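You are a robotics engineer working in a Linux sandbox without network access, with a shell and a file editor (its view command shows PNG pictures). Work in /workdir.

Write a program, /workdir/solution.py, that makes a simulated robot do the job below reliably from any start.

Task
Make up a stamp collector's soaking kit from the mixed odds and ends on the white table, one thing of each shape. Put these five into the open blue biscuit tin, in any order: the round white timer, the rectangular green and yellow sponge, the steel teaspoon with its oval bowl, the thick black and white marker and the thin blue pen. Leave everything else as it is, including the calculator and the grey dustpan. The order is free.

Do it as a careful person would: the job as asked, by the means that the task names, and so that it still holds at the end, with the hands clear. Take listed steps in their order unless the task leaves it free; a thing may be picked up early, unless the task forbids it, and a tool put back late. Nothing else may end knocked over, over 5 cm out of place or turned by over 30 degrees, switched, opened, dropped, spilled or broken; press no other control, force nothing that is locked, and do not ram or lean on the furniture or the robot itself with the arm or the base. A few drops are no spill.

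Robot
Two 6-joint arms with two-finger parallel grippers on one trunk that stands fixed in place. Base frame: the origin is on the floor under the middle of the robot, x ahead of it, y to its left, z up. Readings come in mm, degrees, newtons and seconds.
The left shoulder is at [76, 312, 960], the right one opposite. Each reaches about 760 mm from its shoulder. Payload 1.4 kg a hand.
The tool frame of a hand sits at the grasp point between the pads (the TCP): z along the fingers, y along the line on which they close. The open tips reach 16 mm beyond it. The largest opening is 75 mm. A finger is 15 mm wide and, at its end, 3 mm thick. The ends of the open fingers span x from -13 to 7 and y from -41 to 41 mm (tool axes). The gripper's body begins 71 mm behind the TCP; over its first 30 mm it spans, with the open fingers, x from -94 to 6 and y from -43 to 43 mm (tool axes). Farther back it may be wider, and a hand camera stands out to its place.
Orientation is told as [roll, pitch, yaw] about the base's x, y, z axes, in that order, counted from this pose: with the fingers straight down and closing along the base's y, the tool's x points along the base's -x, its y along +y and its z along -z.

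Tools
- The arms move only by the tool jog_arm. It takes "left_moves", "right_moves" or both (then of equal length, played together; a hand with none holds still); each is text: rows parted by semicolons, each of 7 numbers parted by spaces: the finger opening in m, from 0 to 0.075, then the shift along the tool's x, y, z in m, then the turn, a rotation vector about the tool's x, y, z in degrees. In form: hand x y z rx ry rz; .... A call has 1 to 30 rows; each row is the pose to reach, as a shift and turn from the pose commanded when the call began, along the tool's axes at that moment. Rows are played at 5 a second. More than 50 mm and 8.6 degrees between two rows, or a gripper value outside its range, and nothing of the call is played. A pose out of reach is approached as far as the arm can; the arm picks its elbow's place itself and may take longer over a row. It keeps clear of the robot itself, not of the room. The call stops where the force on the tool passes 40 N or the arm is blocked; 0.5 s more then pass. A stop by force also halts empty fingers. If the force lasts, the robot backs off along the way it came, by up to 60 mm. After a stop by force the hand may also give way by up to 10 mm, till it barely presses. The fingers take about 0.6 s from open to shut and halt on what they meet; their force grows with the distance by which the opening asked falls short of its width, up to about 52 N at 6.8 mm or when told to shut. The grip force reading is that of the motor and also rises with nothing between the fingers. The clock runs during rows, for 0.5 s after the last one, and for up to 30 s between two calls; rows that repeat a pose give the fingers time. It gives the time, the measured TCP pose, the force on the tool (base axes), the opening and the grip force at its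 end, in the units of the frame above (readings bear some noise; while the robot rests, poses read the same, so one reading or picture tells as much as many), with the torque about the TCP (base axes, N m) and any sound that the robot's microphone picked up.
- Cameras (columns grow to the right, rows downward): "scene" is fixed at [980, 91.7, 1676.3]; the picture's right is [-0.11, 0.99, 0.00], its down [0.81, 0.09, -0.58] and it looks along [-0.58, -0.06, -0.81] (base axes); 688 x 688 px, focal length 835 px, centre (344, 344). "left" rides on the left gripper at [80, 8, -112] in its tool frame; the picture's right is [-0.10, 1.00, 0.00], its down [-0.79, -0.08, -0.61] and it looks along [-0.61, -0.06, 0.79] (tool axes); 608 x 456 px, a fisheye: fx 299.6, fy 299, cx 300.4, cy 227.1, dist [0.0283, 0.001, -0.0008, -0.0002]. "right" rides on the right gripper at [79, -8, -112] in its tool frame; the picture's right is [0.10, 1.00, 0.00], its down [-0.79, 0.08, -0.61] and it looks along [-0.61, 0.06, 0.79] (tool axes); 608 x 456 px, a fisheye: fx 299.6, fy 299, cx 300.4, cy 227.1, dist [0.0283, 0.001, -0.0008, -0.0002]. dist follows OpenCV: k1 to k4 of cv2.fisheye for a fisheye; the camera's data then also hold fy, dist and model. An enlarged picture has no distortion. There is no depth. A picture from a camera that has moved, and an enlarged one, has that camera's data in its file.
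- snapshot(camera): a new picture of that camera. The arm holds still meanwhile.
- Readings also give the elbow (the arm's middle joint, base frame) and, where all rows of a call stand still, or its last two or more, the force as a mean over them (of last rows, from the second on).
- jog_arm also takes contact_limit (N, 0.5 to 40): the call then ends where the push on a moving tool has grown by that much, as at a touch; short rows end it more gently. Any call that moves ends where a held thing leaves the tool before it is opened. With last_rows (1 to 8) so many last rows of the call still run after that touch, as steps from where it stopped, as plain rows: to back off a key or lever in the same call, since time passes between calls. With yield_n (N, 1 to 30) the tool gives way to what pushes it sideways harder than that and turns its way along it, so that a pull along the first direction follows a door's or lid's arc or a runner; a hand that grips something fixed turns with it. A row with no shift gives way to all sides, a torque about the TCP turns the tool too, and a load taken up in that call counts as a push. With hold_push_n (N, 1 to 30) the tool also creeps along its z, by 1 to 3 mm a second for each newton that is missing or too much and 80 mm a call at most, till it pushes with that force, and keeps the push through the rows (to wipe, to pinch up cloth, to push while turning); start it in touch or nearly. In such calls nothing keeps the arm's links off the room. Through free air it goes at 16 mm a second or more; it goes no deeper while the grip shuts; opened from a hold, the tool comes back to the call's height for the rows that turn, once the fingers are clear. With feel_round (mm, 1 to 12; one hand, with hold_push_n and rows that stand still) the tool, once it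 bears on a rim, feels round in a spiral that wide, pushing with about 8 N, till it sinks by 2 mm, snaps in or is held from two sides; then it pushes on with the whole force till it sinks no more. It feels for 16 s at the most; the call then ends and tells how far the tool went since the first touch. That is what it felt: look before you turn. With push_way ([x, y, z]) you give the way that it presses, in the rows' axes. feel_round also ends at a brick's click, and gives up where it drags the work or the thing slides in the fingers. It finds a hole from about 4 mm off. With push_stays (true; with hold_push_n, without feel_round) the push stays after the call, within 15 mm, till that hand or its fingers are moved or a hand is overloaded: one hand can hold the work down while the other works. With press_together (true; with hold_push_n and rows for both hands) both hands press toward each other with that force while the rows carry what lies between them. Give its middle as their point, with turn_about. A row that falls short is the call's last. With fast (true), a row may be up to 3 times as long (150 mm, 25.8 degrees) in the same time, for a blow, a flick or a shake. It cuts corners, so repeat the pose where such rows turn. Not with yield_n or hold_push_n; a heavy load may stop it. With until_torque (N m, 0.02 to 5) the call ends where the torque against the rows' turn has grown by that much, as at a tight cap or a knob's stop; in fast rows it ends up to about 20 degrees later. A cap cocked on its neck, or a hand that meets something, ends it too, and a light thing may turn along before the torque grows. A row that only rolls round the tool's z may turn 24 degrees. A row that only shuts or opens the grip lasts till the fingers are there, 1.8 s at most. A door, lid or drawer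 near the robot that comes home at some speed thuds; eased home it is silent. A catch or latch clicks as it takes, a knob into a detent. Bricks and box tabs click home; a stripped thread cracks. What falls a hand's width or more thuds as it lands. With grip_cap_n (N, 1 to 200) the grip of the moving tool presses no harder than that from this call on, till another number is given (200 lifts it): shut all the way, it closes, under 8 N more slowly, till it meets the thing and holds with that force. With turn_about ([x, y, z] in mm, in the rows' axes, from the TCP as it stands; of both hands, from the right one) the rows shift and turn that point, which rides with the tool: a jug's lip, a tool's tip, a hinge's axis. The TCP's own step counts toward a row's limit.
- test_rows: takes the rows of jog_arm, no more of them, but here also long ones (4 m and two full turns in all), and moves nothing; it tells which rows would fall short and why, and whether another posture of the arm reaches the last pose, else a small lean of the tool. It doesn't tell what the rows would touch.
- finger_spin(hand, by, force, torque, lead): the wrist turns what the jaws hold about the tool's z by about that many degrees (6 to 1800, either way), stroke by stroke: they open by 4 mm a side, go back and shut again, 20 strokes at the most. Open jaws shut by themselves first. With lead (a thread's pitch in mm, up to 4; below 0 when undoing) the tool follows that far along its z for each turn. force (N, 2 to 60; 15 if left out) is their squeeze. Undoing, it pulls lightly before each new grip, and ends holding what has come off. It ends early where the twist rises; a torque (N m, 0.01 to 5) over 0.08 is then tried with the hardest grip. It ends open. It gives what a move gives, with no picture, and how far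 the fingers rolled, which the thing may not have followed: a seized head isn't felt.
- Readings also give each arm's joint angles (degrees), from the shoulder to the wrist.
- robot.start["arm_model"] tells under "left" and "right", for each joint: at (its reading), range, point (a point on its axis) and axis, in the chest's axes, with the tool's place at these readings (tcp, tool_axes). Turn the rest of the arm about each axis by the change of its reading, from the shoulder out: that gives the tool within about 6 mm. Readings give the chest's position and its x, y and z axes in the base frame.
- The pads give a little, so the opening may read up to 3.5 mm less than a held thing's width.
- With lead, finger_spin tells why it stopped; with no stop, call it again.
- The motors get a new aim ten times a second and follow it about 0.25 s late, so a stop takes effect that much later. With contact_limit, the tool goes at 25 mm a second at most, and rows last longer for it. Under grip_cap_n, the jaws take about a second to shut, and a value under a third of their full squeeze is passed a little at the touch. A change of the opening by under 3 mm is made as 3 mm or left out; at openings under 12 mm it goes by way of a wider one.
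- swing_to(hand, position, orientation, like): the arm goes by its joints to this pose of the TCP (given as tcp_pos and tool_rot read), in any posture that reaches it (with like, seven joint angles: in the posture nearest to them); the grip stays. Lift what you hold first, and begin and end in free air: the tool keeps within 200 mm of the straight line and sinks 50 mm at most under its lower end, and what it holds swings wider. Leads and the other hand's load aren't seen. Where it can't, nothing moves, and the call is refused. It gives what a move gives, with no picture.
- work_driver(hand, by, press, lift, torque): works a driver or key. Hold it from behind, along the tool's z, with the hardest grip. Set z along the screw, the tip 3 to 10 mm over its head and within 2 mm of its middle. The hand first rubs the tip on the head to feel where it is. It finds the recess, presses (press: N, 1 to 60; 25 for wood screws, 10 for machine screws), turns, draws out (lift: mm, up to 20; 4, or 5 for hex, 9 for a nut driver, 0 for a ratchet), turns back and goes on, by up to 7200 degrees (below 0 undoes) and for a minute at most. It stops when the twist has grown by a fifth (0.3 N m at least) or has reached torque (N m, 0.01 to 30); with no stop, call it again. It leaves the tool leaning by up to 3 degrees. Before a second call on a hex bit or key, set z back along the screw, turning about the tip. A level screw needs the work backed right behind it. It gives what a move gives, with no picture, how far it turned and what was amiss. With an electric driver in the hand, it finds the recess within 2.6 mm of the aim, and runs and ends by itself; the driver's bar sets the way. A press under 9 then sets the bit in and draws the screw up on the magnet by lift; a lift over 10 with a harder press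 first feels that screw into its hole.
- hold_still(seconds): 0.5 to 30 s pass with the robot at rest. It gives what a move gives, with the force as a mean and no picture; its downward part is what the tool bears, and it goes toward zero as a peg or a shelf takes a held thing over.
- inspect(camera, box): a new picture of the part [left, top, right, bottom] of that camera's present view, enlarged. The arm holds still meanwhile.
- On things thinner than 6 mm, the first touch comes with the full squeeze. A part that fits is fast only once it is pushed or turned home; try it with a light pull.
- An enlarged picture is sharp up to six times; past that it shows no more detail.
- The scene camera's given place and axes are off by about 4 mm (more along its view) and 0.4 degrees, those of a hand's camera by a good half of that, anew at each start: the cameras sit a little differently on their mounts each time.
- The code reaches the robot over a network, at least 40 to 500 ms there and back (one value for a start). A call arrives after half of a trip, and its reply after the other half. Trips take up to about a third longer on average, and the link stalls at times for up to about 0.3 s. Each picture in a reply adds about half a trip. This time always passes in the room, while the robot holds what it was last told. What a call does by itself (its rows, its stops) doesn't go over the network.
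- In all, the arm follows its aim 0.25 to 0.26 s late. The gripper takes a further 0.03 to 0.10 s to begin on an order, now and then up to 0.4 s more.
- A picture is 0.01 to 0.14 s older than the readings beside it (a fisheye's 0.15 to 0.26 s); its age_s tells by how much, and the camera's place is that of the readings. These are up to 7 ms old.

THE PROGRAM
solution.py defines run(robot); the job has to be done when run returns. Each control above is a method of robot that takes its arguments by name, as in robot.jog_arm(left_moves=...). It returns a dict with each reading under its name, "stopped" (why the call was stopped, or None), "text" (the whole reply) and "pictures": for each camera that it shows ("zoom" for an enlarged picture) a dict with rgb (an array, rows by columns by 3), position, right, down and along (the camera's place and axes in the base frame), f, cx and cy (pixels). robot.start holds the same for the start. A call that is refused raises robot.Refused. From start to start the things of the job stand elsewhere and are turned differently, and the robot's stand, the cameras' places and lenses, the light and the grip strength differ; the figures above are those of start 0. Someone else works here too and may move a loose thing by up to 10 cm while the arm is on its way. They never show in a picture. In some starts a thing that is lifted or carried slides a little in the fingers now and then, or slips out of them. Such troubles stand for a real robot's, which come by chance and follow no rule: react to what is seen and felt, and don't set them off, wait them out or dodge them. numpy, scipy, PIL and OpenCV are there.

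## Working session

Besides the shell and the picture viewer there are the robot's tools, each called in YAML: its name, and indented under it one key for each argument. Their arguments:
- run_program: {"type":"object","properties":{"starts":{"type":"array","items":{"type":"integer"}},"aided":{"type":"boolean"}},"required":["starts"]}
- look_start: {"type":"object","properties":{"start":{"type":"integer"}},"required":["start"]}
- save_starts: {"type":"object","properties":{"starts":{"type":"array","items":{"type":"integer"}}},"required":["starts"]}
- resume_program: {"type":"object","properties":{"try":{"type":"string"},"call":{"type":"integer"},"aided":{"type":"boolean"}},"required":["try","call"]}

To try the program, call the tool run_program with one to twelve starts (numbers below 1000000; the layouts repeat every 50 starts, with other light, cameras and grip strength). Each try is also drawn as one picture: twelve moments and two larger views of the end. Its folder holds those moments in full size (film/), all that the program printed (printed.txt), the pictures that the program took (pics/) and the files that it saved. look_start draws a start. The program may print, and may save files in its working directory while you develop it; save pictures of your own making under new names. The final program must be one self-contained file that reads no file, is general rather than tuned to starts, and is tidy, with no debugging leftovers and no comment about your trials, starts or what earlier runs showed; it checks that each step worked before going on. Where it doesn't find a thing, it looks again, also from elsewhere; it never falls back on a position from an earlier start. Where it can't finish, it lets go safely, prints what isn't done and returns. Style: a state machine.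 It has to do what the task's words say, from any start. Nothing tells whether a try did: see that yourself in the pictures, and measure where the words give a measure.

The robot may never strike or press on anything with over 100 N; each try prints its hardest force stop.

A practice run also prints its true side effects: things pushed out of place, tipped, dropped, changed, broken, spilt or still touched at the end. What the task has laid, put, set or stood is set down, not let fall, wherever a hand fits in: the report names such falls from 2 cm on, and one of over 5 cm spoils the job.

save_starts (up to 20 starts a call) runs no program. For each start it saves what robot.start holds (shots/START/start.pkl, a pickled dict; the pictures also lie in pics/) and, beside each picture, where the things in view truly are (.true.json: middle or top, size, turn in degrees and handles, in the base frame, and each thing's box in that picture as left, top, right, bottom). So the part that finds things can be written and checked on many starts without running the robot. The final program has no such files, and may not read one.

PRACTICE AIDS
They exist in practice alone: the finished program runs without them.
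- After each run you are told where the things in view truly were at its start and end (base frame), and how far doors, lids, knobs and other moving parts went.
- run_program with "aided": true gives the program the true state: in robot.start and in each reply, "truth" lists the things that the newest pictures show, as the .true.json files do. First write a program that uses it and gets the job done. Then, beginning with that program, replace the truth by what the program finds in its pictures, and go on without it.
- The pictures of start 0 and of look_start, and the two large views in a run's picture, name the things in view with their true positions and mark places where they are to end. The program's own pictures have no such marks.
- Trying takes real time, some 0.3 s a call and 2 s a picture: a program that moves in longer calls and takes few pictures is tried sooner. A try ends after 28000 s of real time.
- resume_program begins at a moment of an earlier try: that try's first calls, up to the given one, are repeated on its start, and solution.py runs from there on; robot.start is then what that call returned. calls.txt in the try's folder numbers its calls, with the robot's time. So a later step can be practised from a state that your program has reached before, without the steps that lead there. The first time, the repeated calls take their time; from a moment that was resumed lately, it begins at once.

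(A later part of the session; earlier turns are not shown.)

View /workdir/runs/071_start936/film.png

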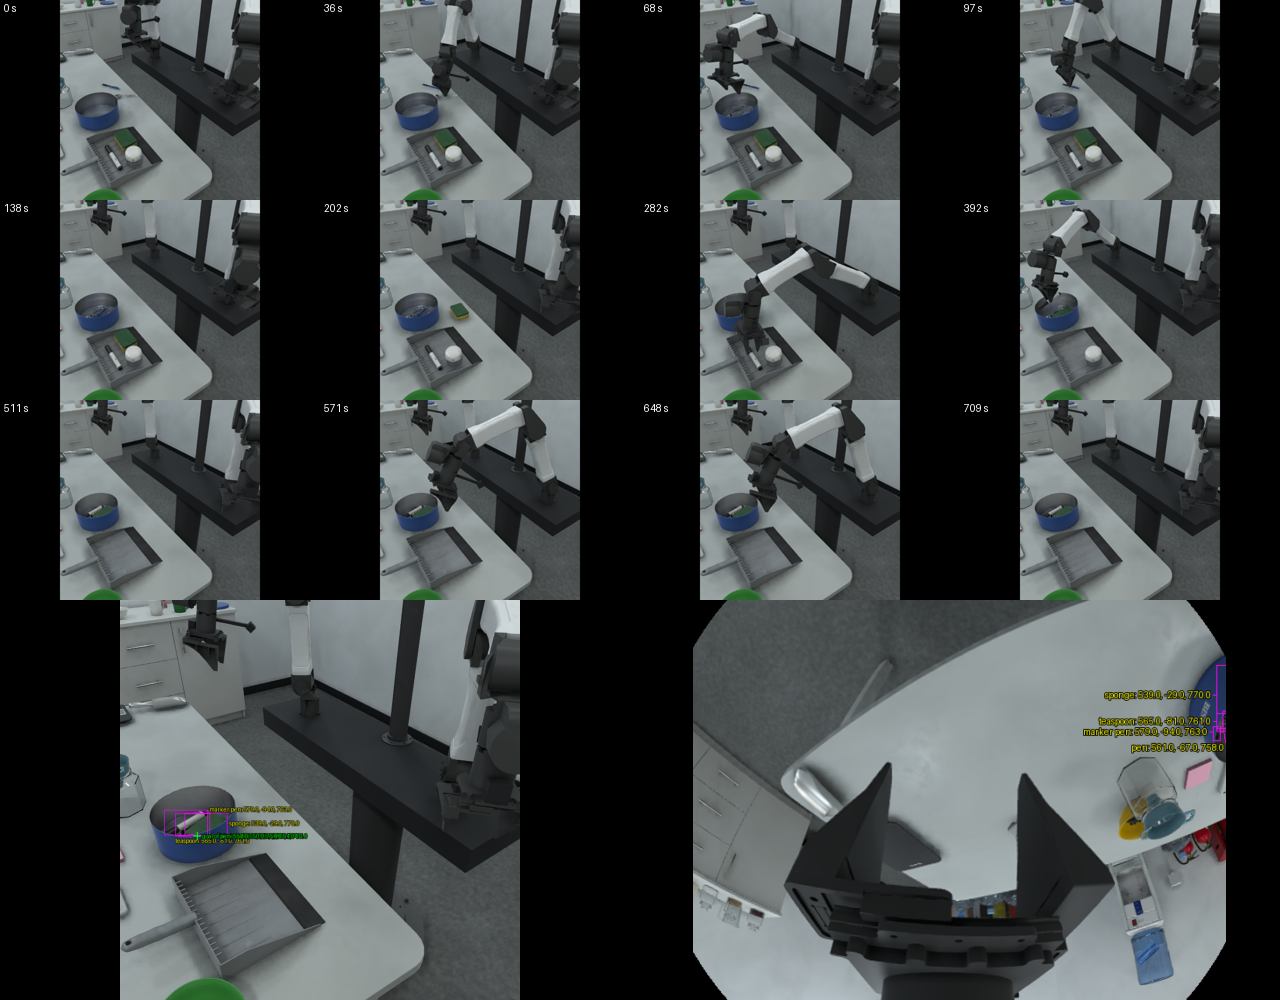

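```bash
cd /workdir && ls src && cat src/h_job.py
```

```text
a_geom.py
b_shapes.py
c_vision.py
d_body.py
e_world.py
f_plan.py
g_arm.py
h_job.py


# ---------------------------------------------------------------- the job

FAILURES_PER_THING, FAILURES_IN_ALL, INSPECTIONS = 8, 30, 3
DETOUR = 7.0  # the cost of taking a thing out of its turn
# Where a hand looks from in a search: its side, then the wrist's bearing and distance from the shoulder.
LOOKOUTS = (("right", 28, 290), ("right", 20, 450), ("right", -15, 360), ("left", -20, 420), ("left", -42, 300),
            ("right", 48, 380), ("left", 0, 330))
HIGH_LOOKOUT = ("right", -5, 430, 230, 20)  # with the wrist's height and the hand's tilt


class State(Enum):
    SURVEY = auto()
    CHOOSE = auto()
    SEARCH = auto()
    APPROACH = auto()
    AIM = auto()
    REACH_IN = auto()
    GRIP = auto()
    LIFT = auto()
    CARRY = auto()
    SET_DOWN = auto()
    SHED = auto()
    VERIFY = auto()
    RECOVER = auto()
    INSPECT = auto()
    GIVE_UP = auto()
    REPORT = auto()
    DONE = auto()


class Goal(Enum):
    """Where a held thing is to be laid."""
    TIN = auto()
    RELAY = auto()
    BACK = auto()


class Job:
    """The state machine. Each state is the method of its name, which gives the next state."""

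    def __init__(self, robot):
        self.robot, self.world = robot, World()
        self.scene = SceneCamera(robot, self.world)
        self.arms = {side: Arm(robot, side, self.world) for side in SHOULDERS}
        self.arm, self.thing = self.arms["right"], KIT[0]
        self.chosen_grip = self.place = self.hover_height = None
        self.goals = []  # the goals left to try for the thing in hand, the next one first
        self.missed_at = {}  # where things lay when the hand's camera missed or misread them from close by
        self.failures, self.relays, self.inspections = Counter(), Counter(), 0

    def run(self):
        state = State.SURVEY
        while state is not State.DONE:
            try:
                state = getattr(self, state.name.lower())()
            except Exception as trouble:  # a failed step, a refused call or a fault: the hand draws back in any case
                print(f"{state.name.lower()}, {self.thing.name}: {trouble}")
                self.failures[self.thing] += 1
                if state is State.GIVE_UP:
                    state = State.REPORT
                else:
                    state = State.RECOVER if self.failures.total() < FAILURES_IN_ALL else State.GIVE_UP

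    # -- helpers

    @property
    def form(self):
        return self.world.form[self.thing]

    def unknown(self):
        return [thing for thing in SHAPES if thing not in self.world.at]

    def lost(self):
        """The things that might have fallen into the tin."""
        return self.world.touched.intersection(self.unknown())

    def in_the_way(self, thing):
        """A sponge that stands on edge in the middle of the tin leaves no room for the timer."""
        world = self.world
        upright = world.packed(thing) and world.form[thing] is SPONGE_ON_EDGE
        return upright and not world.packed(TIMER) and separation(world.at[thing], world.at[TIN])[0] < 40

    def take_arm(self, side):
        for other in self.arms.values():
            if other.side != side:
                other.park()
        self.arm = self.arms[side]

    def park_arms(self):
        for arm in self.arms.values():
            arm.park()

    def go_to_lookout(self, side, azimuth, distance, height=130, tilt=28):
        self.take_arm(side)
        self.arm.travel(tool_in(side, np.array([azimuth, distance, height, tilt, 0.0, 0.0])))

    def check_load(self):
        if not self.arm.holds(self.form):
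            raise Trouble(f"not held: the fingers stand at {self.arm.gap:.0f} mm")

    def come_down(self, tool, overrun, tolerance):
        left_over = self.arm.lower(tool, overrun)
        if left_over > tolerance:
            raise Trouble(f"the hand met something {left_over:.0f} mm early")

    def vantage(self):
        clearance = 26.0 + 20 * min(self.failures[self.thing], 2)
        return self.arm.vantage_over(self.chosen_grip.entry, self.world.at[self.thing][:3, 3], clearance)

    def place_for_load(self):
        goal, arm = self.goals[0], self.arm
        if goal is Goal.BACK:
            return Place(0.0, self.chosen_grip.tool, self.chosen_grip.tool @ arm.held, 0.0)
        return plan_place(self.world, arm.side, self.thing, arm.held, goal is Goal.TIN)

    # -- states

    def survey(self):
        """Finds the things in the pictures of the start."""
        pictures = self.robot.start["pictures"]
        self.scene.look([thing for thing in SHAPES if thing is not SPOON], picture=pictures["scene"])
        for side in ("right", "left"):
            self.arms[side].look(self.unknown(), picture=pictures[side])
        if FUNNEL not in self.world.at:  # it is tall enough to be in the hand's way
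            self.go_to_lookout(*HIGH_LOOKOUT)
            self.arm.look(self.unknown())
        return State.CHOOSE

    def choose(self):
        """Picks the next thing, the hand and the grip. A thing that is hard to grip waits for those around it."""
        self.chosen_grip = None
        pending = [thing for thing in KIT if (not self.world.packed(thing) or self.in_the_way(thing))
                   and self.failures[thing] < FAILURES_PER_THING]
        if not pending:
            return State.INSPECT
        pending.sort(key=lambda thing: (thing is TIMER, self.failures[thing] // 4))
        self.thing = pending[0]
        if self.thing not in self.world.at or TIN not in self.world.at:
            return State.SEARCH
        best, best_cost = None, np.inf
        for thing in pending:
            detour = DETOUR * (thing is not pending[0])
            if thing in self.world.at and detour < best_cost:
                tin_allowed = thing is not TIMER or len(pending) == 1  # it would be in the hand's way there
                move = plan_move(self.world, thing, tin_allowed, self.relays[thing] <= self.failures[thing])
                if move and move.grip.cost + detour < best_cost:
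                    self.thing, best, best_cost = thing, move, move.grip.cost + detour
        if best is None:
            del self.world.at[self.thing]
            raise Trouble("no way to grip it and to lay it down")
        self.chosen_grip = best.grip
        self.goals = [Goal.TIN, Goal.TIN] * best.to_tin + [Goal.RELAY, Goal.RELAY, Goal.BACK]
        self.take_arm(best.grip.side)
        return State.APPROACH

    def search(self):
        """Looks for the thing and the tin with the fixed camera, then with the hands from one place after another."""
        def found_by(camera):
            camera.look(self.unknown(), self.lost())
            return self.thing in self.world.at and TIN in self.world.at

        self.park_arms()
        if found_by(self.scene):
            return State.CHOOSE
        for lookout in LOOKOUTS:
            self.go_to_lookout(*lookout)
            if found_by(self.arm):
                return State.CHOOSE
        self.failures[self.thing] += 2
        raise Trouble("not found")

    def approach(self):
        """Hovers over the thing until the hand's own picture puts it right under the grip."""
        arm, thing = self.arm, self.thing
        self.world.loosen(PAN, JOSTLED)  # its walls are in the fingers' way, and are best measured from close by
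        for _ in range(4):
            arm.travel(self.vantage())
            if thing not in arm.look([thing]):
                del self.world.at[thing]
                raise Trouble("not where it was")
            before = self.chosen_grip
            alike = [grip for grip in grips(self.world, arm.side, thing) if np.allclose(grip.held, before.held)]
            if not alike:
                return State.CHOOSE
            self.chosen_grip = min(alike, key=lambda grip: grip.cost + separation(grip.tool, before.tool)[1] / 8)
            if self.chosen_grip.cost > before.cost + 4:
                return State.CHOOSE
            if arm.is_over(self.vantage(), 22, 8):
                return State.AIM
        raise Trouble("the hand doesn't settle over it")

    def aim(self):
        """Comes down until the fingertips are just above the thing, and centres them on it by another picture."""
        arm, thing, form = self.arm, self.thing, self.form
        self.hover_height = arm.tool[2, 3]
        self.world.touched.add(thing)
        arm.opening = self.chosen_grip.opening
        headroom = (form.size[2] + 9 - HANDLING[form].tips) * UP
        self.come_down(shifted(self.chosen_grip.entry, headroom), 0.0, 9.0)
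        deceptive = thing in self.missed_at and separation(self.missed_at[thing], self.world.at[thing])[0] < 15
        sought = set() if deceptive else {thing}
        for _ in range(3):
            before = self.world.at[thing]
            seen = sought <= arm.look(sought)
            aside, turned = separation(before, self.world.at[thing])
            if not seen or self.form is not form or aside > 20 or (form.period and turned > 10):
                self.missed_at[thing] = before  # it has moved, or this view deceives: the one from above decides
                self.world.form[thing] = form
                self.world.put(thing, before, JUST_LAID)
                raise Trouble("it isn't seen as it was from above")
            tool = shifted(self.chosen_grip.tool, (self.world.at[thing] - before)[:3, 3] * [1, 1, 0])
            self.chosen_grip = self.chosen_grip._replace(tool=tool)
            entry = self.chosen_grip.entry
            if abs((arm.tool - entry)[:2, 3] @ entry[:2, 1]) < (arm.opening - HANDLING[form].width) / 6:
                break
            arm.glide(shifted(entry, headroom), 5.0)
        return State.REACH_IN if self.chosen_grip.standoff else State.GRIP

    def reach_in(self):
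        """Takes a thing out of a corner: the fingers go in lengthwise, deeper as they narrow, and out the same way."""
        arm, grip, handling = self.arm, self.chosen_grip, HANDLING[self.form]
        back = -grip.tool[:3, 2]
        self.come_down(shifted(grip.entry, 6 * UP), 0.0, 9.0)
        arm.lower(shifted(grip.tool, 6 * UP), 0.0, back)
        arm.set_fingers(handling.width + 4)
        arm.lower(arm.tool, 10.0, back)
        self.world.take_away(self.thing)
        self.world.loosen(PAN, JOSTLED)
        arm.set_fingers(0.0, grip_cap_n=handling.force)
        outside = shifted(arm.tool, grip.standoff * back)
        for _ in range(2):
            arm.glide(outside, 7.0)
        return State.LIFT

    def grip(self):
        """Comes down around the thing and shuts the fingers."""
        arm, grip, handling = self.arm, self.chosen_grip, HANDLING[self.form]
        lower_finger = (grip.opening - handling.width) / 2 * abs(grip.tool[2, 1])
        self.come_down(grip.tool, 0.0 if handling.tips else 4.0, 9.0 + lower_finger)
        if lower_finger > handling.tips + 2:  # it has met the ground early, and rises as the fingers close
            arm.set_fingers(handling.width + 9)
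            arm.glide(shifted(grip.tool, -3 * UP))
        self.world.take_away(self.thing)
        arm.set_fingers(0.0, grip_cap_n=handling.force)
        return State.LIFT

    def lift(self):
        """Lifts the thing and looks how it lies in the hand."""
        arm = self.arm
        self.check_load()
        arm.load, arm.held = self.form, self.chosen_grip.held
        arm.rise(self.hover_height)
        self.check_load()
        arm.look()
        return State.CARRY

    def carry(self):
        """Hovers over the place until the hand's own picture puts it right under the thing."""
        arm, checked = self.arm, False
        for _ in range(5):
            self.place = self.place_for_load()
            if not np.isfinite(self.place.cost):
                raise Trouble("no place for it")
            if checked and arm.is_over(self.place.tool, 25, 15):
                return State.SET_DOWN
            arm.travel(arm.hover_over(self.place.tool, 24.0))
            self.check_load()
            needed = {TIN} if self.goals[0] is Goal.TIN else set()
            checked = needed <= arm.look(needed)
            if not checked:
                self.scene.look(needed)
        raise Trouble("the hand doesn't settle over its place")

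    def set_down(self):
        """Lowers the thing until it rests, and lets go."""
        arm, place = self.arm, self.place
        self.hover_height = arm.tool[2, 3]
        last_try = self.goals.count(self.goals[0]) == 1
        tolerance = np.clip(HIGHEST_FALL - place.fall, 4, np.inf if last_try else 10)
        self.come_down(place.tool, 7.0 if place.fall < 3 else 0.0, tolerance)
        self.check_load()
        at = arm.tool @ arm.held
        arm.let_go(self.form)
        if self.goals[0] is Goal.RELAY:  # a finger that brushed it on the way up could set it rolling
            arm.set_fingers(FULL_OPENING)
        self.world.put(self.thing, flat_pose(*at[:2, 3], place.at[2, 3], yaw_of(at)), JUST_LAID)
        return State.SHED if self.thing is SPONGE else State.VERIFY

    def shed(self):
        """Lifts the fingertips just clear of a soft thing. If it has caught on one of them, it is lowered again."""
        arm, low = self.arm, self.arm.tool
        rise = self.place.at[2, 3] + self.form.size[2] + 24 - arm.tips[:, 2].min()
        if self.goals[0] is Goal.TIN:  # the camera has to see over the rim
            rise = max(rise, TABLE + TIN.size[2] + 18 - (low @ arm.mount)[2, 3])
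        for _ in range(5):
            arm.ease_up(low[2, 3] + rise)
            if not self.world.hangs(arm.shot(), self.thing, arm.tips):
                return State.VERIFY
            arm.lower(low, 0.0)
        raise Trouble("it hangs on a finger")

    def verify(self):
        """Draws back and looks whether the thing lies where it was laid. If not in the tin, it is sought outside."""
        self.arm.withdraw(self.hover_height)
        if self.goals[0] is not Goal.TIN:
            self.relays[self.thing] += 1
            self.arm.look([self.thing])
        elif self.thing not in self.arm.look(in_tin=self.world.contents()):
            self.scene.look([self.thing])
        if self.in_the_way(self.thing):
            raise Trouble("it stands on edge")
        return State.CHOOSE

    def recover(self):
        """Goes on to the next goal with a thing that is still held; else draws back and looks for it."""
        arm, thing = self.arm, self.thing
        arm.set_fingers(arm.opening)
        if arm.load and arm.holds(arm.load):
            self.goals.pop(0)
            return State.CARRY if self.goals else State.GIVE_UP
        arm.let_go(self.form)
        arm.withdraw(TABLE + 140)
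        for other in (PAN, TIN, *self.world.contents()):
            self.world.loosen(other, JOSTLED)
        if self.chosen_grip:
            self.world.failed_grips.append(self.chosen_grip.tool)
            if not self.world.packed(thing):
                arm.look([thing], self.world.touched & {thing})
        return State.CHOOSE

    def inspect(self):
        """Takes the hands away and makes sure that nothing of the kit lies outside the tin."""
        packed = self.world.contents()
        self.go_to_lookout(*LOOKOUTS[0])
        self.arm.look(KIT)
        self.park_arms()
        self.scene.look((TIN, *KIT), self.lost())
        self.inspections += 1
        strayed = not set(packed) <= set(self.world.contents())
        return State.CHOOSE if strayed and self.inspections < INSPECTIONS else State.REPORT

    def give_up(self):
        """Lowers what is still held onto whatever is below it, and takes the hands away."""
        arm = self.arm
        if arm.load:
            lowest = apply(arm.tool, arm.points())[:, 2].min()
            arm.lower(shifted(arm.tool, (TABLE - lowest) * UP), 22.0)
        arm.let_go(self.form)
        arm.withdraw(TABLE + 140)
        self.park_arms()
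        return State.REPORT

    def report(self):
        missing = [thing.name for thing in KIT if not self.world.packed(thing)]
        print("Not in the tin: " + ", ".join(missing) if missing else "All five things are in the tin.")
        return State.DONE


def run(robot):
    Job(robot).run()
```

```bash
cd /workdir && awk '$2>385 && $2<520' runs/071_start936/calls.txt | tr '\n' ';' ; echo; ls runs/071_start936/pics | grep png | tr '\n' ' '; cat view_pics.py
```

```text
261 386.0 s jog_arm;262 387.0 s jog_arm;263 388.2 s hold_still;264 388.5 s snapshot;265 390.6 s jog_arm;266 391.8 s jog_arm;267 393.0 s jog_arm;268 394.1 s jog_arm;269 395.3 s jog_arm;270 396.4 s jog_arm;271 397.3 s jog_arm;272 398.4 s jog_arm;273 399.4 s jog_arm;274 400.8 s jog_arm;275 402.8 s jog_arm;276 404.3 s jog_arm;277 405.9 s jog_arm;278 407.2 s hold_still;279 407.6 s snapshot;280 413.2 s jog_arm;281 416.2 s jog_arm;282 417.2 s jog_arm;283 418.5 s hold_still;284 418.8 s snapshot;285 420.1 s jog_arm;286 421.1 s jog_arm;287 422.1 s jog_arm;288 423.1 s jog_arm;289 424.4 s hold_still;290 424.7 s snapshot;291 426.2 s jog_arm;292 427.4 s jog_arm;293 428.6 s jog_arm;294 429.8 s jog_arm;295 430.8 s jog_arm;296 431.8 s jog_arm;297 432.7 s jog_arm;298 434.5 s jog_arm;299 436.1 s jog_arm;300 437.3 s jog_arm;301 438.6 s hold_still;302 438.9 s snapshot;303 443.3 s jog_arm;304 444.5 s jog_arm;305 446.1 s jog_arm;306 448.1 s jog_arm;307 449.0 s jog_arm;308 450.2 s jog_arm;309 451.4 s hold_still;310 451.7 s snapshot;311 459.2 s jog_arm;312 459.4 s snapshot;313 467.3 s jog_arm;314 468.6 s hold_still;315 468.9 s snapshot;316 475.4 s jog_arm;317 476.7 s hold_still;318 477.0 s snapshot;319 481.9 s inspect;320 484.7 s jog_arm;321 486.0 s hold_still;322 486.4 s snapshot;323 491.5 s jog_arm;324 494.7 s jog_arm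;325 496.0 s hold_still;326 496.2 s snapshot;327 502.4 s jog_arm;328 503.7 s hold_still;329 504.0 s snapshot;330 511.3 s jog_arm;331 515.3 s jog_arm;332 516.3 s jog_arm;333 517.6 s hold_still;334 517.9 s snapshot;
000_left.png 000_right.png 000_scene.png 001_zoom.png 005_right.png 011_right.png 018_right.png 031_right.png 038_right.png 058_right.png 064_right.png 071_right.png 084_right.png 091_right.png 112_right.png 117_left.png 125_left.png 137_left.png 143_left.png 158_left.png 162_left.png 168_right.png 176_right.png 187_right.png 191_right.png 206_right.png 211_right.png 217_left.png 224_left.png 228_left.png 242_left.png 248_left.png 253_left.png 258_left.png 274_left.png 281_right.png 287_right.png 299_right.png 303_right.png 319_right.png 325_left.png 331_left.png 344_left.png 352_left.png 355_scene.png 358_right.png 361_right.png 362_zoom.png 366_right.png 370_left.png 373_left.png 379_right.png 383_left.png 390_scene.png 393_right.png 396_right.png 397_zoom.png 400_right.png 406_left.png 409_left.png 413_right.png 418_left.png 424_scene.png 427_right.png 430_right.png 431_zoom.png 434_right.png 439_left.png 442_left.png 447_right.png 452_left.png 461_right.png 463_scene.png import sys, glob
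from PIL import Image, ImageDraw
run=sys.argv[1]; names=sys.argv[2:]
fs=[glob.glob(f'runs/{run}/pics/{int(n):03d}_*.png')[0] if n.isdigit() else f'runs/{run}/pics/{n}.png' for n in names]
W,H=456,342
M=Image.new('RGB',(W*4,H*((len(fs)+3)//4)))
for i,f in enumerate(fs):
    im=Image.open(f).convert('RGB'); im.thumbnail((W,H),Image.LANCZOS); ImageDraw.Draw(im).text((4,4),f.split('/')[-1],fill=(255,255,0)); M.paste(im,(W*(i%4),H*(i//4)))
M.save('pics/m.png')
```

```bash
cd /workdir && cat src/g_arm.py
```

```text
# ---------------------------------------------------------------- moving an arm

PARKED = {"left": np.array([40.0, 300, 230, 10, 0, 0]), "right": np.array([-40.0, 300, 230, 10, 0, 0])}
ROWS_PER_CALL = 24
UNSEEN_CLUTTER = 25.0
STICKING = 26.0    # the most that joint friction swallows of a move
LIGHT_TOUCH = 5.0  # how far the command may lie beyond what the hand touches
LOWEST_EYE = TABLE + 105  # from lower down, a hand's camera sees flat things too much from the side
WELL_IN_VIEW = 50.0       # a thing that lies farther along the tool's x runs out of the picture
SETTLING = 0.5            # a picture is older than the reading beside it, so the hand has to be at rest before
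HELD_SPREAD = np.array([1.0, 4, 1.5, 1.5, 1, 1.5])
SWINGS = (-10, 10, -20, 20, -32, 32, -45, 45)


class Trouble(Exception):
    """A step didn't work."""


class Arm:
    """One arm with its gripper and camera. Moves are counted from where it is read to be, so its lag cancels."""

    def __init__(self, robot, side, world):
        self.robot, self.side, self.world = robot, side, world
        self.opening = FULL_OPENING
        self.load, self.held = None, None  # the form of the thing in the hand, and its pose in tool axes
        self.parked = side == "left"
        self.note(robot.start)
        view = View(robot.start["pictures"][side])
        self.told_mount = inverse(self.reading) @ view.camera
        self.mount = shifted(self.told_mount, -finger_offset(view.seen_from(self.told_mount), self.gap))

    def note(self, reply):
        self.reading = pose(turn("xyz", reply[f"{self.side}_tool_rot"]) @ FINGERS_DOWN, reply[f"{self.side}_tcp_pos"])
        self.gap = reply[f"{self.side}_finger_gap"]

    @property
    def tool(self):
        return self.world.corrected(self.side, self.reading)

    @property
    def tips(self):
        return apply(self.tool, fingertips(self.gap))

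    def points(self):
        """Points on the hand and on what it holds, with room for that to slide down, in tool axes."""
        hand = hand_points(max(self.gap, self.opening))
        if not self.load:
            return hand
        return np.vstack([hand, apply(self.held, underside(self.load) - self.load.size[2] / 4 * UP)])

    # -- seeing

    def shot(self, box=None, white=None, picture=None):
        """A picture in tool axes, with the hand masked out. The pose of the held thing is measured in it."""
        if not (picture or box):
            self.note(self.robot.hold_still(seconds=SETTLING))
        view = View(picture or take_picture(self.robot, self.side, box), white)
        self.reading = view.camera @ inverse(self.told_mount)
        view = view.seen_from(self.mount)
        for part in hand_bodies(self.gap):
            view.block(part)
        if self.load:
            self.find_load(view)
            view.block(self.load.points(self.held))
        return Shot(self.side, view, self.reading, self.mount, self.shot)

    def look(self, on_table=(), in_tin=(), picture=None):
        return self.world.observe(self.shot(picture=picture), on_table, in_tin)

    def find_load(self, view):
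        """Measures how the held thing lies. It may have slid down, or swung about the pads."""
        about_pads, unmoved = shifted(self.held, -PAD), shifted(np.eye(4), PAD)
        shape = self.load.moved(about_pads)
        guesses = [shifted(unmoved, -slide * self.held[:3, 2]) for slide in range(7, shape.size[2] - 15, 7)]
        guesses += [pose(turn("y", swing), PAD) for swing in SWINGS if shape.period]
        still, *moved = (fit(view, shape, guess, HELD_SPREAD) for guess in (unmoved, *guesses))
        best = max(moved, key=lambda sighting: sighting.merit)
        best = best if best.merit > still.merit + 0.1 else still
        if best.beats(shape.sure):
            self.held = best.pose @ about_pads

    # -- moving

    def play(self, path, **options):
        """Plays a chain of readings that begins with the present one."""
        self.parked = False
        for first in range(0, len(path) - 1, ROWS_PER_CALL):
            steps = inverse(path[first]) @ path[first + 1:first + 1 + ROWS_PER_CALL]
            rows = np.c_[np.full(len(steps), self.opening / 1000), steps[:, :3, 3] / 1000,
                         Rotation.from_matrix(steps[:, :3, :3]).as_rotvec(degrees=True)]
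            text = ";".join(" ".join(f"{value:.5f}" for value in row) for row in rows)
            reply = self.robot.jog_arm(**{f"{self.side}_moves": text}, **options)
            self.note(reply)
            if reply["stopped"]:
                raise Trouble(f"the {self.side} arm was stopped: {reply['stopped']}")

    def follow(self, postures, step):
        """Goes through postures, as far as it can reach, in rows of about a step's length."""
        postures = np.vstack([posture(self.side, self.reading), drawn_in(self.side, postures)])
        tools = tool_in(self.side, postures)
        turns = np.degrees(Rotation.from_matrix((inverse(tools[:-1]) @ tools[1:])[:, :3, :3]).magnitude())
        turns = np.maximum(turns, abs(np.diff(postures[:, [0, 3, 4, 5]], axis=0)).max(1))
        lengths = np.linalg.norm(np.diff(tools[:, :3, 3], axis=0), axis=1)
        run = np.r_[0, np.cumsum(np.maximum(lengths / step, turns / 6.5) + 1e-6)]
        rows = np.linspace(0, run[-1], int(run[-1]) + 2)
        self.play(tool_in(self.side, np.stack([np.interp(rows, run, column) for column in postures.T], 1)))
        self.world.loosen(self.side, ERROR_PER_ROW * np.sqrt(run[-1] * step / 30))

    def posture_for(self, tool):
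        return posture(self.side, self.world.as_read(self.side, tool))

    def glide(self, tool, step=20.0):
        self.follow(self.posture_for(tool)[None], step)

    def rise(self, height):
        """Straight up until the TCP is at a height."""
        goal = shifted(self.tool, (height - self.tool[2, 3]) * UP)
        for _ in range(4):
            if self.tool[2, 3] < height - 6:
                self.glide(goal)

    def travel(self, goal):
        """Goes to a pose, over all that lies between."""
        relief = Relief(self.world, (self.tool[:3, 3] + goal[:3, 3]) / 2, 600.0, 3.0)
        postures = np.linspace(posture(self.side, self.reading), self.posture_for(goal), 25)
        points = apply(self.world.corrected(self.side, tool_in(self.side, postures)), self.points())
        ground = TABLE + UNSEEN_CLUTTER * (np.linalg.norm(goal[:2, 3] - self.tool[:2, 3]) > 70)
        lifts = np.maximum(np.maximum(relief.heights(points, 18), ground) + 22 - points[..., 2], 0).max(-1)
        lifts = np.max([np.pad(lifts, 2)[i:i + len(lifts)] for i in range(5)], axis=0)
        self.rise(self.tool[2, 3] + lifts[0])
        postures[:, 2] += lifts
        postures[0] = posture(self.side, self.reading)
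        self.follow(postures[1:], 28.0 if self.load else 38.0)
        for _ in range(3):
            miss = twist_between(self.tool, goal)
            if np.linalg.norm(miss[3:]) > 9 or np.linalg.norm(miss[:3]) > 3:
                self.glide(goal)

    def hover_over(self, tool, clearance):
        """The pose above another from which the hand can come straight down to it."""
        relief = Relief(self.world, tool[:3, 3], 300.0, 2.0)
        points = apply(tool, self.points())
        lift = (np.maximum(relief.heights(points, 22), TABLE) - points[..., 2]).max()
        return shifted(tool, max(lift + clearance, 0.0) * UP)

    def vantage_over(self, tool, target, clearance):
        """A hover over a pose, drawn back as far as is needed to have a target point well in the picture."""
        hover = self.hover_over(tool, clearance)
        hover = shifted(hover, max(LOWEST_EYE - (hover @ self.mount)[2, 3], 0.0) * UP)
        too_far = max((target - hover[:3, 3]) @ hover[:3, 0] - WELL_IN_VIEW, 0.0)
        back = hover[:3, 0] * [1, 1, 0]
        return self.hover_over(shifted(hover, too_far * back / (back @ back)), clearance)

    def is_over(self, tool, aside, turned):
        """Whether the hand is straight above a pose, or as near to that as it can reach."""
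        above = drawn_in(self.side, self.posture_for(shifted(tool, (self.tool - tool)[2, 3] * UP)))
        return np.less(separation(self.reading, tool_in(self.side, above)), (aside, turned)).all()

    def lower(self, goal, overrun, up=UP):
        """Comes down in steps to a pose, and by overrun beyond it, until it touches. Gives the height that is left."""
        def height():
            return (self.tool - goal)[:3, 3] @ up

        start, missing = height(), 0.0
        if np.linalg.norm((self.tool - goal)[:3, 3] - start * up) > 5:
            self.glide(shifted(goal, start * up))
            start = height()
        for _ in range(24):
            before = height()
            if before < 1.0 - overrun:
                break
            step = min(max(before / 2.5, 4.0), 16.0, max(before + overrun, 2.0))
            self.glide(shifted(goal, (before - step) * up), 10.0)
            gained = before - height()
            missing = missing + step - max(gained, 0.0) if gained < 0.5 * step else 0.0
            moving = start - height() > 4.0
            if missing > (np.clip(2 * before, LIGHT_TOUCH, STICKING) if moving else STICKING):
                break
        if missing > 2 * LIGHT_TOUCH:
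            self.glide(shifted(self.tool, (missing - LIGHT_TOUCH) * up))
        return height()

    def holds(self, form):
        least, most = HANDLING[form].gaps
        return least < self.gap < most

    def set_fingers(self, opening, **options):
        self.opening = opening
        self.play(np.array([self.reading] * 3), **options)

    def let_go(self, form):
        """Opens the fingers no wider than is needed."""
        self.load = None
        self.set_fingers(min(max(HANDLING[form].release, self.gap + 10, self.opening), FULL_OPENING))

    def ease_up(self, height):
        """Rises, slowly at first so that nothing comes along."""
        self.glide(shifted(self.tool, np.clip(height - self.tool[2, 3], 0, 40) * UP), 7.0)
        self.rise(height)

    def withdraw(self, height):
        self.ease_up(height)
        self.set_fingers(FULL_OPENING)

    def park(self):
        if not self.parked:
            self.travel(self.world.corrected(self.side, tool_in(self.side, PARKED[self.side])))
            self.parked = True
```

```bash
cd /workdir && cat src/f_plan.py
```

```text
# ---------------------------------------------------------------- planning grips and places

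@dataclass(frozen=True)
class Handling:
    width: float     # where it is gripped
    gaps: tuple      # the finger gaps between which it is held
    openings: tuple  # of the fingers as they come down around it, the usual one first
    force: float     # of the squeeze, in N
    offsets: tuple   # grip points along its length, clear of steps such as a cap's edge
    height: float    # of its long axis
    tips: float      # how high above its bottom the fingertips stay
    bank: float      # how far the hand may well lean along its closing line
    edge: float      # how far aside of its long axis it touches the ground when it leans
    spot: tuple      # its place in the tin, away from the shoulder and to the left
    leeway: float    # how far from that place it may well lie

    @property
    def release(self):
        return min(self.width + 13, FULL_OPENING)


FLAT_SPONGE = Handling(62, (20, 68), (75,), 7, (-26, 0, 26), 16, 7, 12, 31, (0, 28), 5)
HANDLING = {
    PEN: Handling(10, (3, 16), (34, 22), 30, (-32, -12, 0, 12, 32), 5, 0, 24, 0, (0, -26), 10),
    MARKER: Handling(17, (9, 24), (38, 28, 22), 30, (-36, -18, -1, 39), 8.5, 0, 28, 0, (0, -40), 10),
    SPOON: Handling(5, (1.2, 12), (34, 20), 30, (-26, -2), 8, 0, 12, 8, (0, -50), 10),
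    SPONGE: FLAT_SPONGE,
    SPONGE_UPSIDE_DOWN: FLAT_SPONGE,
    SPONGE_ON_EDGE: Handling(30, (8, 36), (60, 46), 7, (-26, 0, 26), 42, 30, 12, 15, (0, 58), 10),
    TIMER: Handling(62, (52, 68), (75,), 30, (0,), 15, 6, 4, 31, (2, 28), 30),
    TIMER_ON_SIDE: Handling(62, (52, 68), (75,), 30, (-14,), 31, 18, 16, 0, (2, 28), 10),
}
HIGHEST_FALL, HIGHEST_HEAP = 44.0, 57.0
PITCHES = (4, 10, 16, 22, 28, 34, 40, 46)
CORNER_BANK, CORNER_OPENING, CORNER_STANDOFF = 28, 29, 32
STEEP_BANK = 32  # beyond it the fingertips hardly get past the middle of a rod that lies free


class Grip(namedtuple("Grip", "cost side tool held opening standoff")):
    """The hand's pose, the gripped thing's pose in tool axes, and how far the hand comes in along its fingers."""

    @property
    def entry(self):
        """The pose to which the hand comes straight down."""
        return shifted(self.tool, -self.standoff * self.tool[:3, 2])


# at: where the thing comes to rest. fall: how far above that it is let go.
Place = namedtuple("Place", "cost tool at fall")
Move = namedtuple("Move", "grip to_tin")


def solid_pieces(shape):
    """Convex pieces of a thing that a hand or a carried thing could meet."""
    if shape is TIN:
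        ring = lathe((TIN_RADIUS + 1, 85))
        return [np.array(pair) for pair in zip(ring, np.roll(ring, 1, axis=0))]
    if shape is PAN:
        wall = wire(np.array([(-153, 121, 3), (10, 121, 45), (61, 121, 45)]), 20.0)
        walls = [wall[i:i + 2] * (1, side, 1) for side in (-1, 1) for i in range(len(wall) - 1)]
        return walls + [mirrored((48, 121, 46), (62, 121, 46)), PAN.parts[1].points]
    if shape is FUNNEL:
        return [JAR]
    if shape is PEN:
        return [rod(5, (-71, 2), (-58, 5), (71, 5))]
    return [part.points for part in shape.parts]


def underside(shape):
    """Points all over the bottom of a thing."""
    length, width, _ = shape.size
    if not shape.period:
        return lathe((width / 2, 0), (width / 3, 0), (width / 6, 0))[::3]
    if shape is SPOON:
        return np.vstack([grid(np.linspace(-70, 20, 12), (-3, 3), (0,)), lathe((14, 2), stretch=1.62, at=46)[::4]])
    return grid(np.linspace(-length / 2, length / 2, 14), np.linspace(-width / 2, width / 2, 2 + width // 12), (0,))


class Relief:
    """The height of everything known around a point."""

    def __init__(self, world, centre, reach, cell, without=None):
        self.corner, self.cell = np.asarray(centre[:2]) - reach, cell
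        self.grown = {0: np.zeros((int(2 * reach / cell),) * 2, np.float32)}
        pieces = [apply(at, piece) for thing, at in world.at.items() if thing is not without
                  for piece in solid_pieces(world.form[thing])]
        for piece in sorted(pieces, key=lambda piece: piece[:, 2].max()):
            cv2.fillConvexPoly(self.grown[0], cv2.convexHull(self.cells(piece)[:, ::-1].copy()), piece[:, 2].max())

    def cells(self, points):
        return np.round((points[..., :2] - self.corner) / self.cell).astype(np.int32)

    def heights(self, points, margin):
        """The height of the highest thing within a margin of each point."""
        if margin not in self.grown:
            self.grown[margin] = cv2.dilate(self.grown[0], disc(round(margin / self.cell)))
        cells = np.clip(self.cells(points), 0, len(self.grown[0]) - 1)
        return self.grown[margin][cells[..., 0], cells[..., 1]]

    def lift(self, points, margin):
        """How far each cloud of points has to rise to pass over everything with a margin."""
        return (self.heights(points, margin) - points[..., 2]).max(-1)


def reach_cost(slack_left):
    return np.where(slack_left < 0, np.inf, 4 * ramp(slack_left, 26, 0) ** 2)


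def held_pose(shape, flip, pitch, offset):
    """Where a thing lies in a hand that grips it at a pitch, facing along it or (flipped) against it."""
    handling = HANDLING[shape]
    rotation = turn("ZY", np.stack(np.broadcast_arrays(flip, -np.asarray(pitch)), -1)) @ FINGERS_DOWN
    position = np.multiply.outer(offset, (1.0, 0, 0)) - rotation @ PAD
    position[..., 2] = handling.tips - (rotation @ fingertips(0).T)[..., 2, :].min(-1)
    return inverse(pose(rotation, position))


def banked(shape, banks):
    """Rolls of a thing about its long axis."""
    axis = shifted(np.eye(4), HANDLING[shape].height * UP)
    return axis @ pose(turn("x", banks), np.zeros(3)) @ inverse(axis)


def grips(world, side, thing):
    """The ways in which a hand can grip a thing, the best first."""
    at, form = world.at[thing], world.form[thing]
    handling = HANDLING[form]
    steps = 2.2 * handling.bank // 4
    spins = (yaw_of(at),) if form.period else bearing(side, at[:3, 3]) + np.arange(-80, 100, 10)
    banks = 4 * np.arange(-steps, steps + 1)
    spin, flip, pitch, offset, bank = grid(spins, (0, 180), PITCHES, handling.offsets, banks).T
    held = held_pose(form, flip, pitch, offset)
    base = np.maximum(world.floor(at[:3, 3]), at[2, 3] - 3)
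    leaning = flat_pose(*at[:2, 3], base, spin) @ banked(form, bank)
    tool = leaning @ inverse(held)
    rise = base + handling.tips - apply(tool, fingertips(handling.width))[..., 2].min(-1)
    tool = shifted(tool, leaning[:, :3, 2] * (rise / leaning[:, 2, 2])[:, None])

    cost = reach_cost(world.slack(side, tool)) + 3 * (bank / max(handling.bank, 12)) ** 2 + (offset / 28) ** 2
    cost += ((pitch - 16) / 30) ** 2 + (posture(side, tool)[:, 5] / 110) ** 2
    failures = sum(np.linalg.norm(apply(tool - failed, WRIST), axis=(1, 2)) < 30 for failed in world.failed_grips)
    cost += np.maximum(failures - 1, 0)  # one failure may be chance
    relief, found = Relief(world, at[:3, 3], 280.0, 1.0, without=thing), []
    for opening, standoff in [(opening, 0) for opening in handling.openings] + [(CORNER_OPENING, CORNER_STANDOFF)]:
        hand = hand_points(opening)
        if standoff:  # into a corner the fingers feel their way
            hand = np.vstack([hand - standoff * UP, hand[hand[:, 2] < -standoff]])
            extra = np.where((abs(bank) >= CORNER_BANK) & (opening > handling.width), 2.0, np.inf)
        else:
            extra = np.where(abs(bank) <= 1.6 * handling.bank, 3.0 * (abs(bank) > STEEP_BANK), np.inf)
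        usable = np.flatnonzero(np.isfinite(cost + extra))
        points = apply(tool[usable], hand)
        total = (cost + extra)[usable] + (handling.openings[0] - opening) / 6
        for margin, price in ((0, np.inf), (2, 4.0), (4, 3.0), (7, 1.5), (12, 0.7)):
            total += np.where(relief.lift(points, margin) > 1 - margin / 2, price, 0.0)
        found += [Grip(c, side, tool[i], held[i], opening, standoff) for c, i in zip(total, usable) if np.isfinite(c)]
    return sorted(found, key=lambda grip: grip.cost)


def best_place(world, side, shape, held, poses, banks, cost, relief, opening):
    """Picks among level poses of a thing on a floor, with the hand's banks and the costs so far, and lifts it clear."""
    below = apply(poses, underside(shape))
    floor = poses[0, 2, 3]
    support = np.maximum(relief.heights(below, 0), floor)
    rest = (support - below[..., 2]).max(-1)
    lift = np.maximum(rest, relief.lift(below, 4))
    uneven = (support < support.max(-1, keepdims=True) - 4).mean(-1)
    cost = cost + rest / 25 + uneven * (30 if shape is TIMER else 2) + 1.2 * (relief.lift(below, 9) > lift + 20)
    settled = np.percentile(support, 30, axis=-1) - floor
    settled *= (shape.size[1] > 40) & (rest < HIGHEST_HEAP)  # else it may roll or topple off what is below it
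    lift += HANDLING[shape].edge * abs(np.sin(np.radians(banks)))
    tool = shifted(poses, lift[:, None] * UP) @ banked(shape, banks) @ inverse(held)
    above = shifted(tool, (80 - lift[:, None]) * UP)
    cost += reach_cost(np.minimum(world.slack(side, tool), world.slack(side, above) + 10))
    chosen = np.argsort(cost + (lift - settled) / 8)[:4000]
    poses, tool, cost, lift, settled = (values[chosen] for values in (poses, tool, cost, lift, settled))

    points = apply(tool, hand_points(opening))
    extra = np.maximum(np.maximum(relief.lift(points, 5), floor - 2 - points[..., 2].min(-1)), 0)
    fall = lift + extra - settled
    cost += fall / 10 + np.maximum(fall - 12, 0) / 2 + 1.5 * (relief.lift(points, 10) > extra + 10)
    cost[fall > HIGHEST_FALL] = np.inf
    i = np.argmin(cost)
    return Place(cost[i], shifted(tool[i], extra[i] * UP), shifted(poses[i], settled[i] * UP), fall[i])


def facing(held):
    """The turn about z from a held thing's length to the way that the hand points."""
    return yaw_of(inverse(held) @ pose(FINGERS_DOWN, np.zeros(3)))


def place_in_tin(world, side, shape, held, relief):
    handling, centre = HANDLING[shape], world.at[TIN][:3, 3]
    tin = flat_pose(*centre[:2], TABLE + TIN_FLOOR, bearing(side, centre))
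    steps = np.arange(-66, 67, 4)
    x, y, swing, lean = grid(steps, steps, (-40, -24, -12, 0, 12, 24, 40), (0, 0.4, 0.7, 1)).T
    poses = flat_pose(x, y, 0.0, swing - facing(held))
    outward = -np.sign(np.sum(poses[:, :2, 1] * poses[:, :2, 3], axis=1))
    banks = -outward * lean * handling.bank
    inside = np.linalg.norm(apply(poses, underside(shape))[..., :2], axis=-1).max(-1) < TIN_RADIUS - 4
    cost = np.hypot(x - handling.spot[0], y - handling.spot[1]) / handling.leeway
    cost += abs(swing) / (16 if shape.period else 60) + 0.8 * lean
    poses, banks, cost = tin @ poses[inside], banks[inside], cost[inside]
    return best_place(world, side, shape, held, poses, banks, cost, relief, handling.release)


def place_for_relay(world, side, shape, held, relief):
    """A place on the bare table from which the right hand can take a thing on to the tin."""
    centre = world.at[TIN][:3, 3]
    x, y, heading = grid(np.arange(320, 600, 12), np.arange(-320, 120, 14), np.arange(-180, 180, 12)).T
    poses = flat_pose(x, y, TABLE, heading)
    bare = cv2.distanceTransform(np.pad(world.bare[1:-1, 1:-1], 1).astype(np.uint8), cv2.DIST_L2, 3) * MAP_CELL
    cells = np.round((apply(poses, underside(shape)[::3])[..., :2] - WORK_AREA[0]) / MAP_CELL).astype(int)
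    room = bare[np.clip(cells[..., 0], 0, len(bare) - 1), np.clip(cells[..., 1], 0, bare.shape[1] - 1)].min(-1)
    poses, room = poses[room > 10], room[room > 10]
    if not len(poses):
        return Place(np.inf, None, None, 0.0)
    pitch = np.clip((np.linalg.norm(centre[:2] - SHOULDERS["right"][:2]) - 440) / 4.5, 16, 42)
    onward = []
    for flip in (0, 180):
        tool = poses @ inverse(held_pose(shape, flip, pitch, 0.0))
        crowded = relief.lift(apply(tool, hand_points(FULL_OPENING)[::4]), 14) > 0
        roll = posture("right", tool)[:, 5]
        onward.append(reach_cost(world.slack("right", tool) - 10) + (roll / 70) ** 2 + 6 * crowded)
    roll = posture(side, poses @ inverse(held))[:, 5]
    cost = np.min(onward, axis=0) + 5 * ramp(room, 50, 10) ** 2 + (roll / 110) ** 2
    cost += 2.5 * (shape is MARKER) * poses[:, 1, 0] ** 2  # lying along the table's near edge, it could roll over it
    return best_place(world, side, shape, held, poses, np.zeros(len(poses)), cost, relief, FULL_OPENING)


def plan_place(world, side, thing, held, to_tin):
    reach, cell, planner = (280.0, 1.0, place_in_tin) if to_tin else (460.0, 2.0, place_for_relay)
    relief = Relief(world, world.at[TIN][:3, 3], reach, cell, without=thing)
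    return planner(world, side, world.form[thing], held, relief)


def plan_move(world, thing, tin_allowed, relay_allowed):
    """The grip to use next, and whether it takes the thing to the tin or only to a relay place."""
    options = {side: grips(world, side, thing) for side in SHOULDERS}
    best, best_cost, tried = None, np.inf, set()
    for grip in options["right"] if tin_allowed else ():
        kind = np.round(grip.held[[0, 0, 2], [2, 3, 3]] if world.form[thing].period else abs(grip.held[0, 2:3]), 2)
        if tuple(kind) not in tried and grip.cost < best_cost:
            tried.add(tuple(kind))
            cost = grip.cost + plan_place(world, "right", thing, grip.held, True).cost
            if cost < best_cost:
                best, best_cost = Move(grip, True), cost
    best_cost = best.grip.cost - 3 if best else np.inf
    for grip in options["left"][:4] + options["right"][:3] if relay_allowed else ():
        if grip.cost < best_cost:
            cost = grip.cost + plan_place(world, grip.side, thing, grip.held, False).cost / 4
            if cost < best_cost:
                best, best_cost = Move(grip, False), cost
    return best
```

```bash
cd /workdir && python3 view_pics.py 071_start936 325 331 344 352 355 358 361 366 370 373 379 383
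```

```text
(no output)
```

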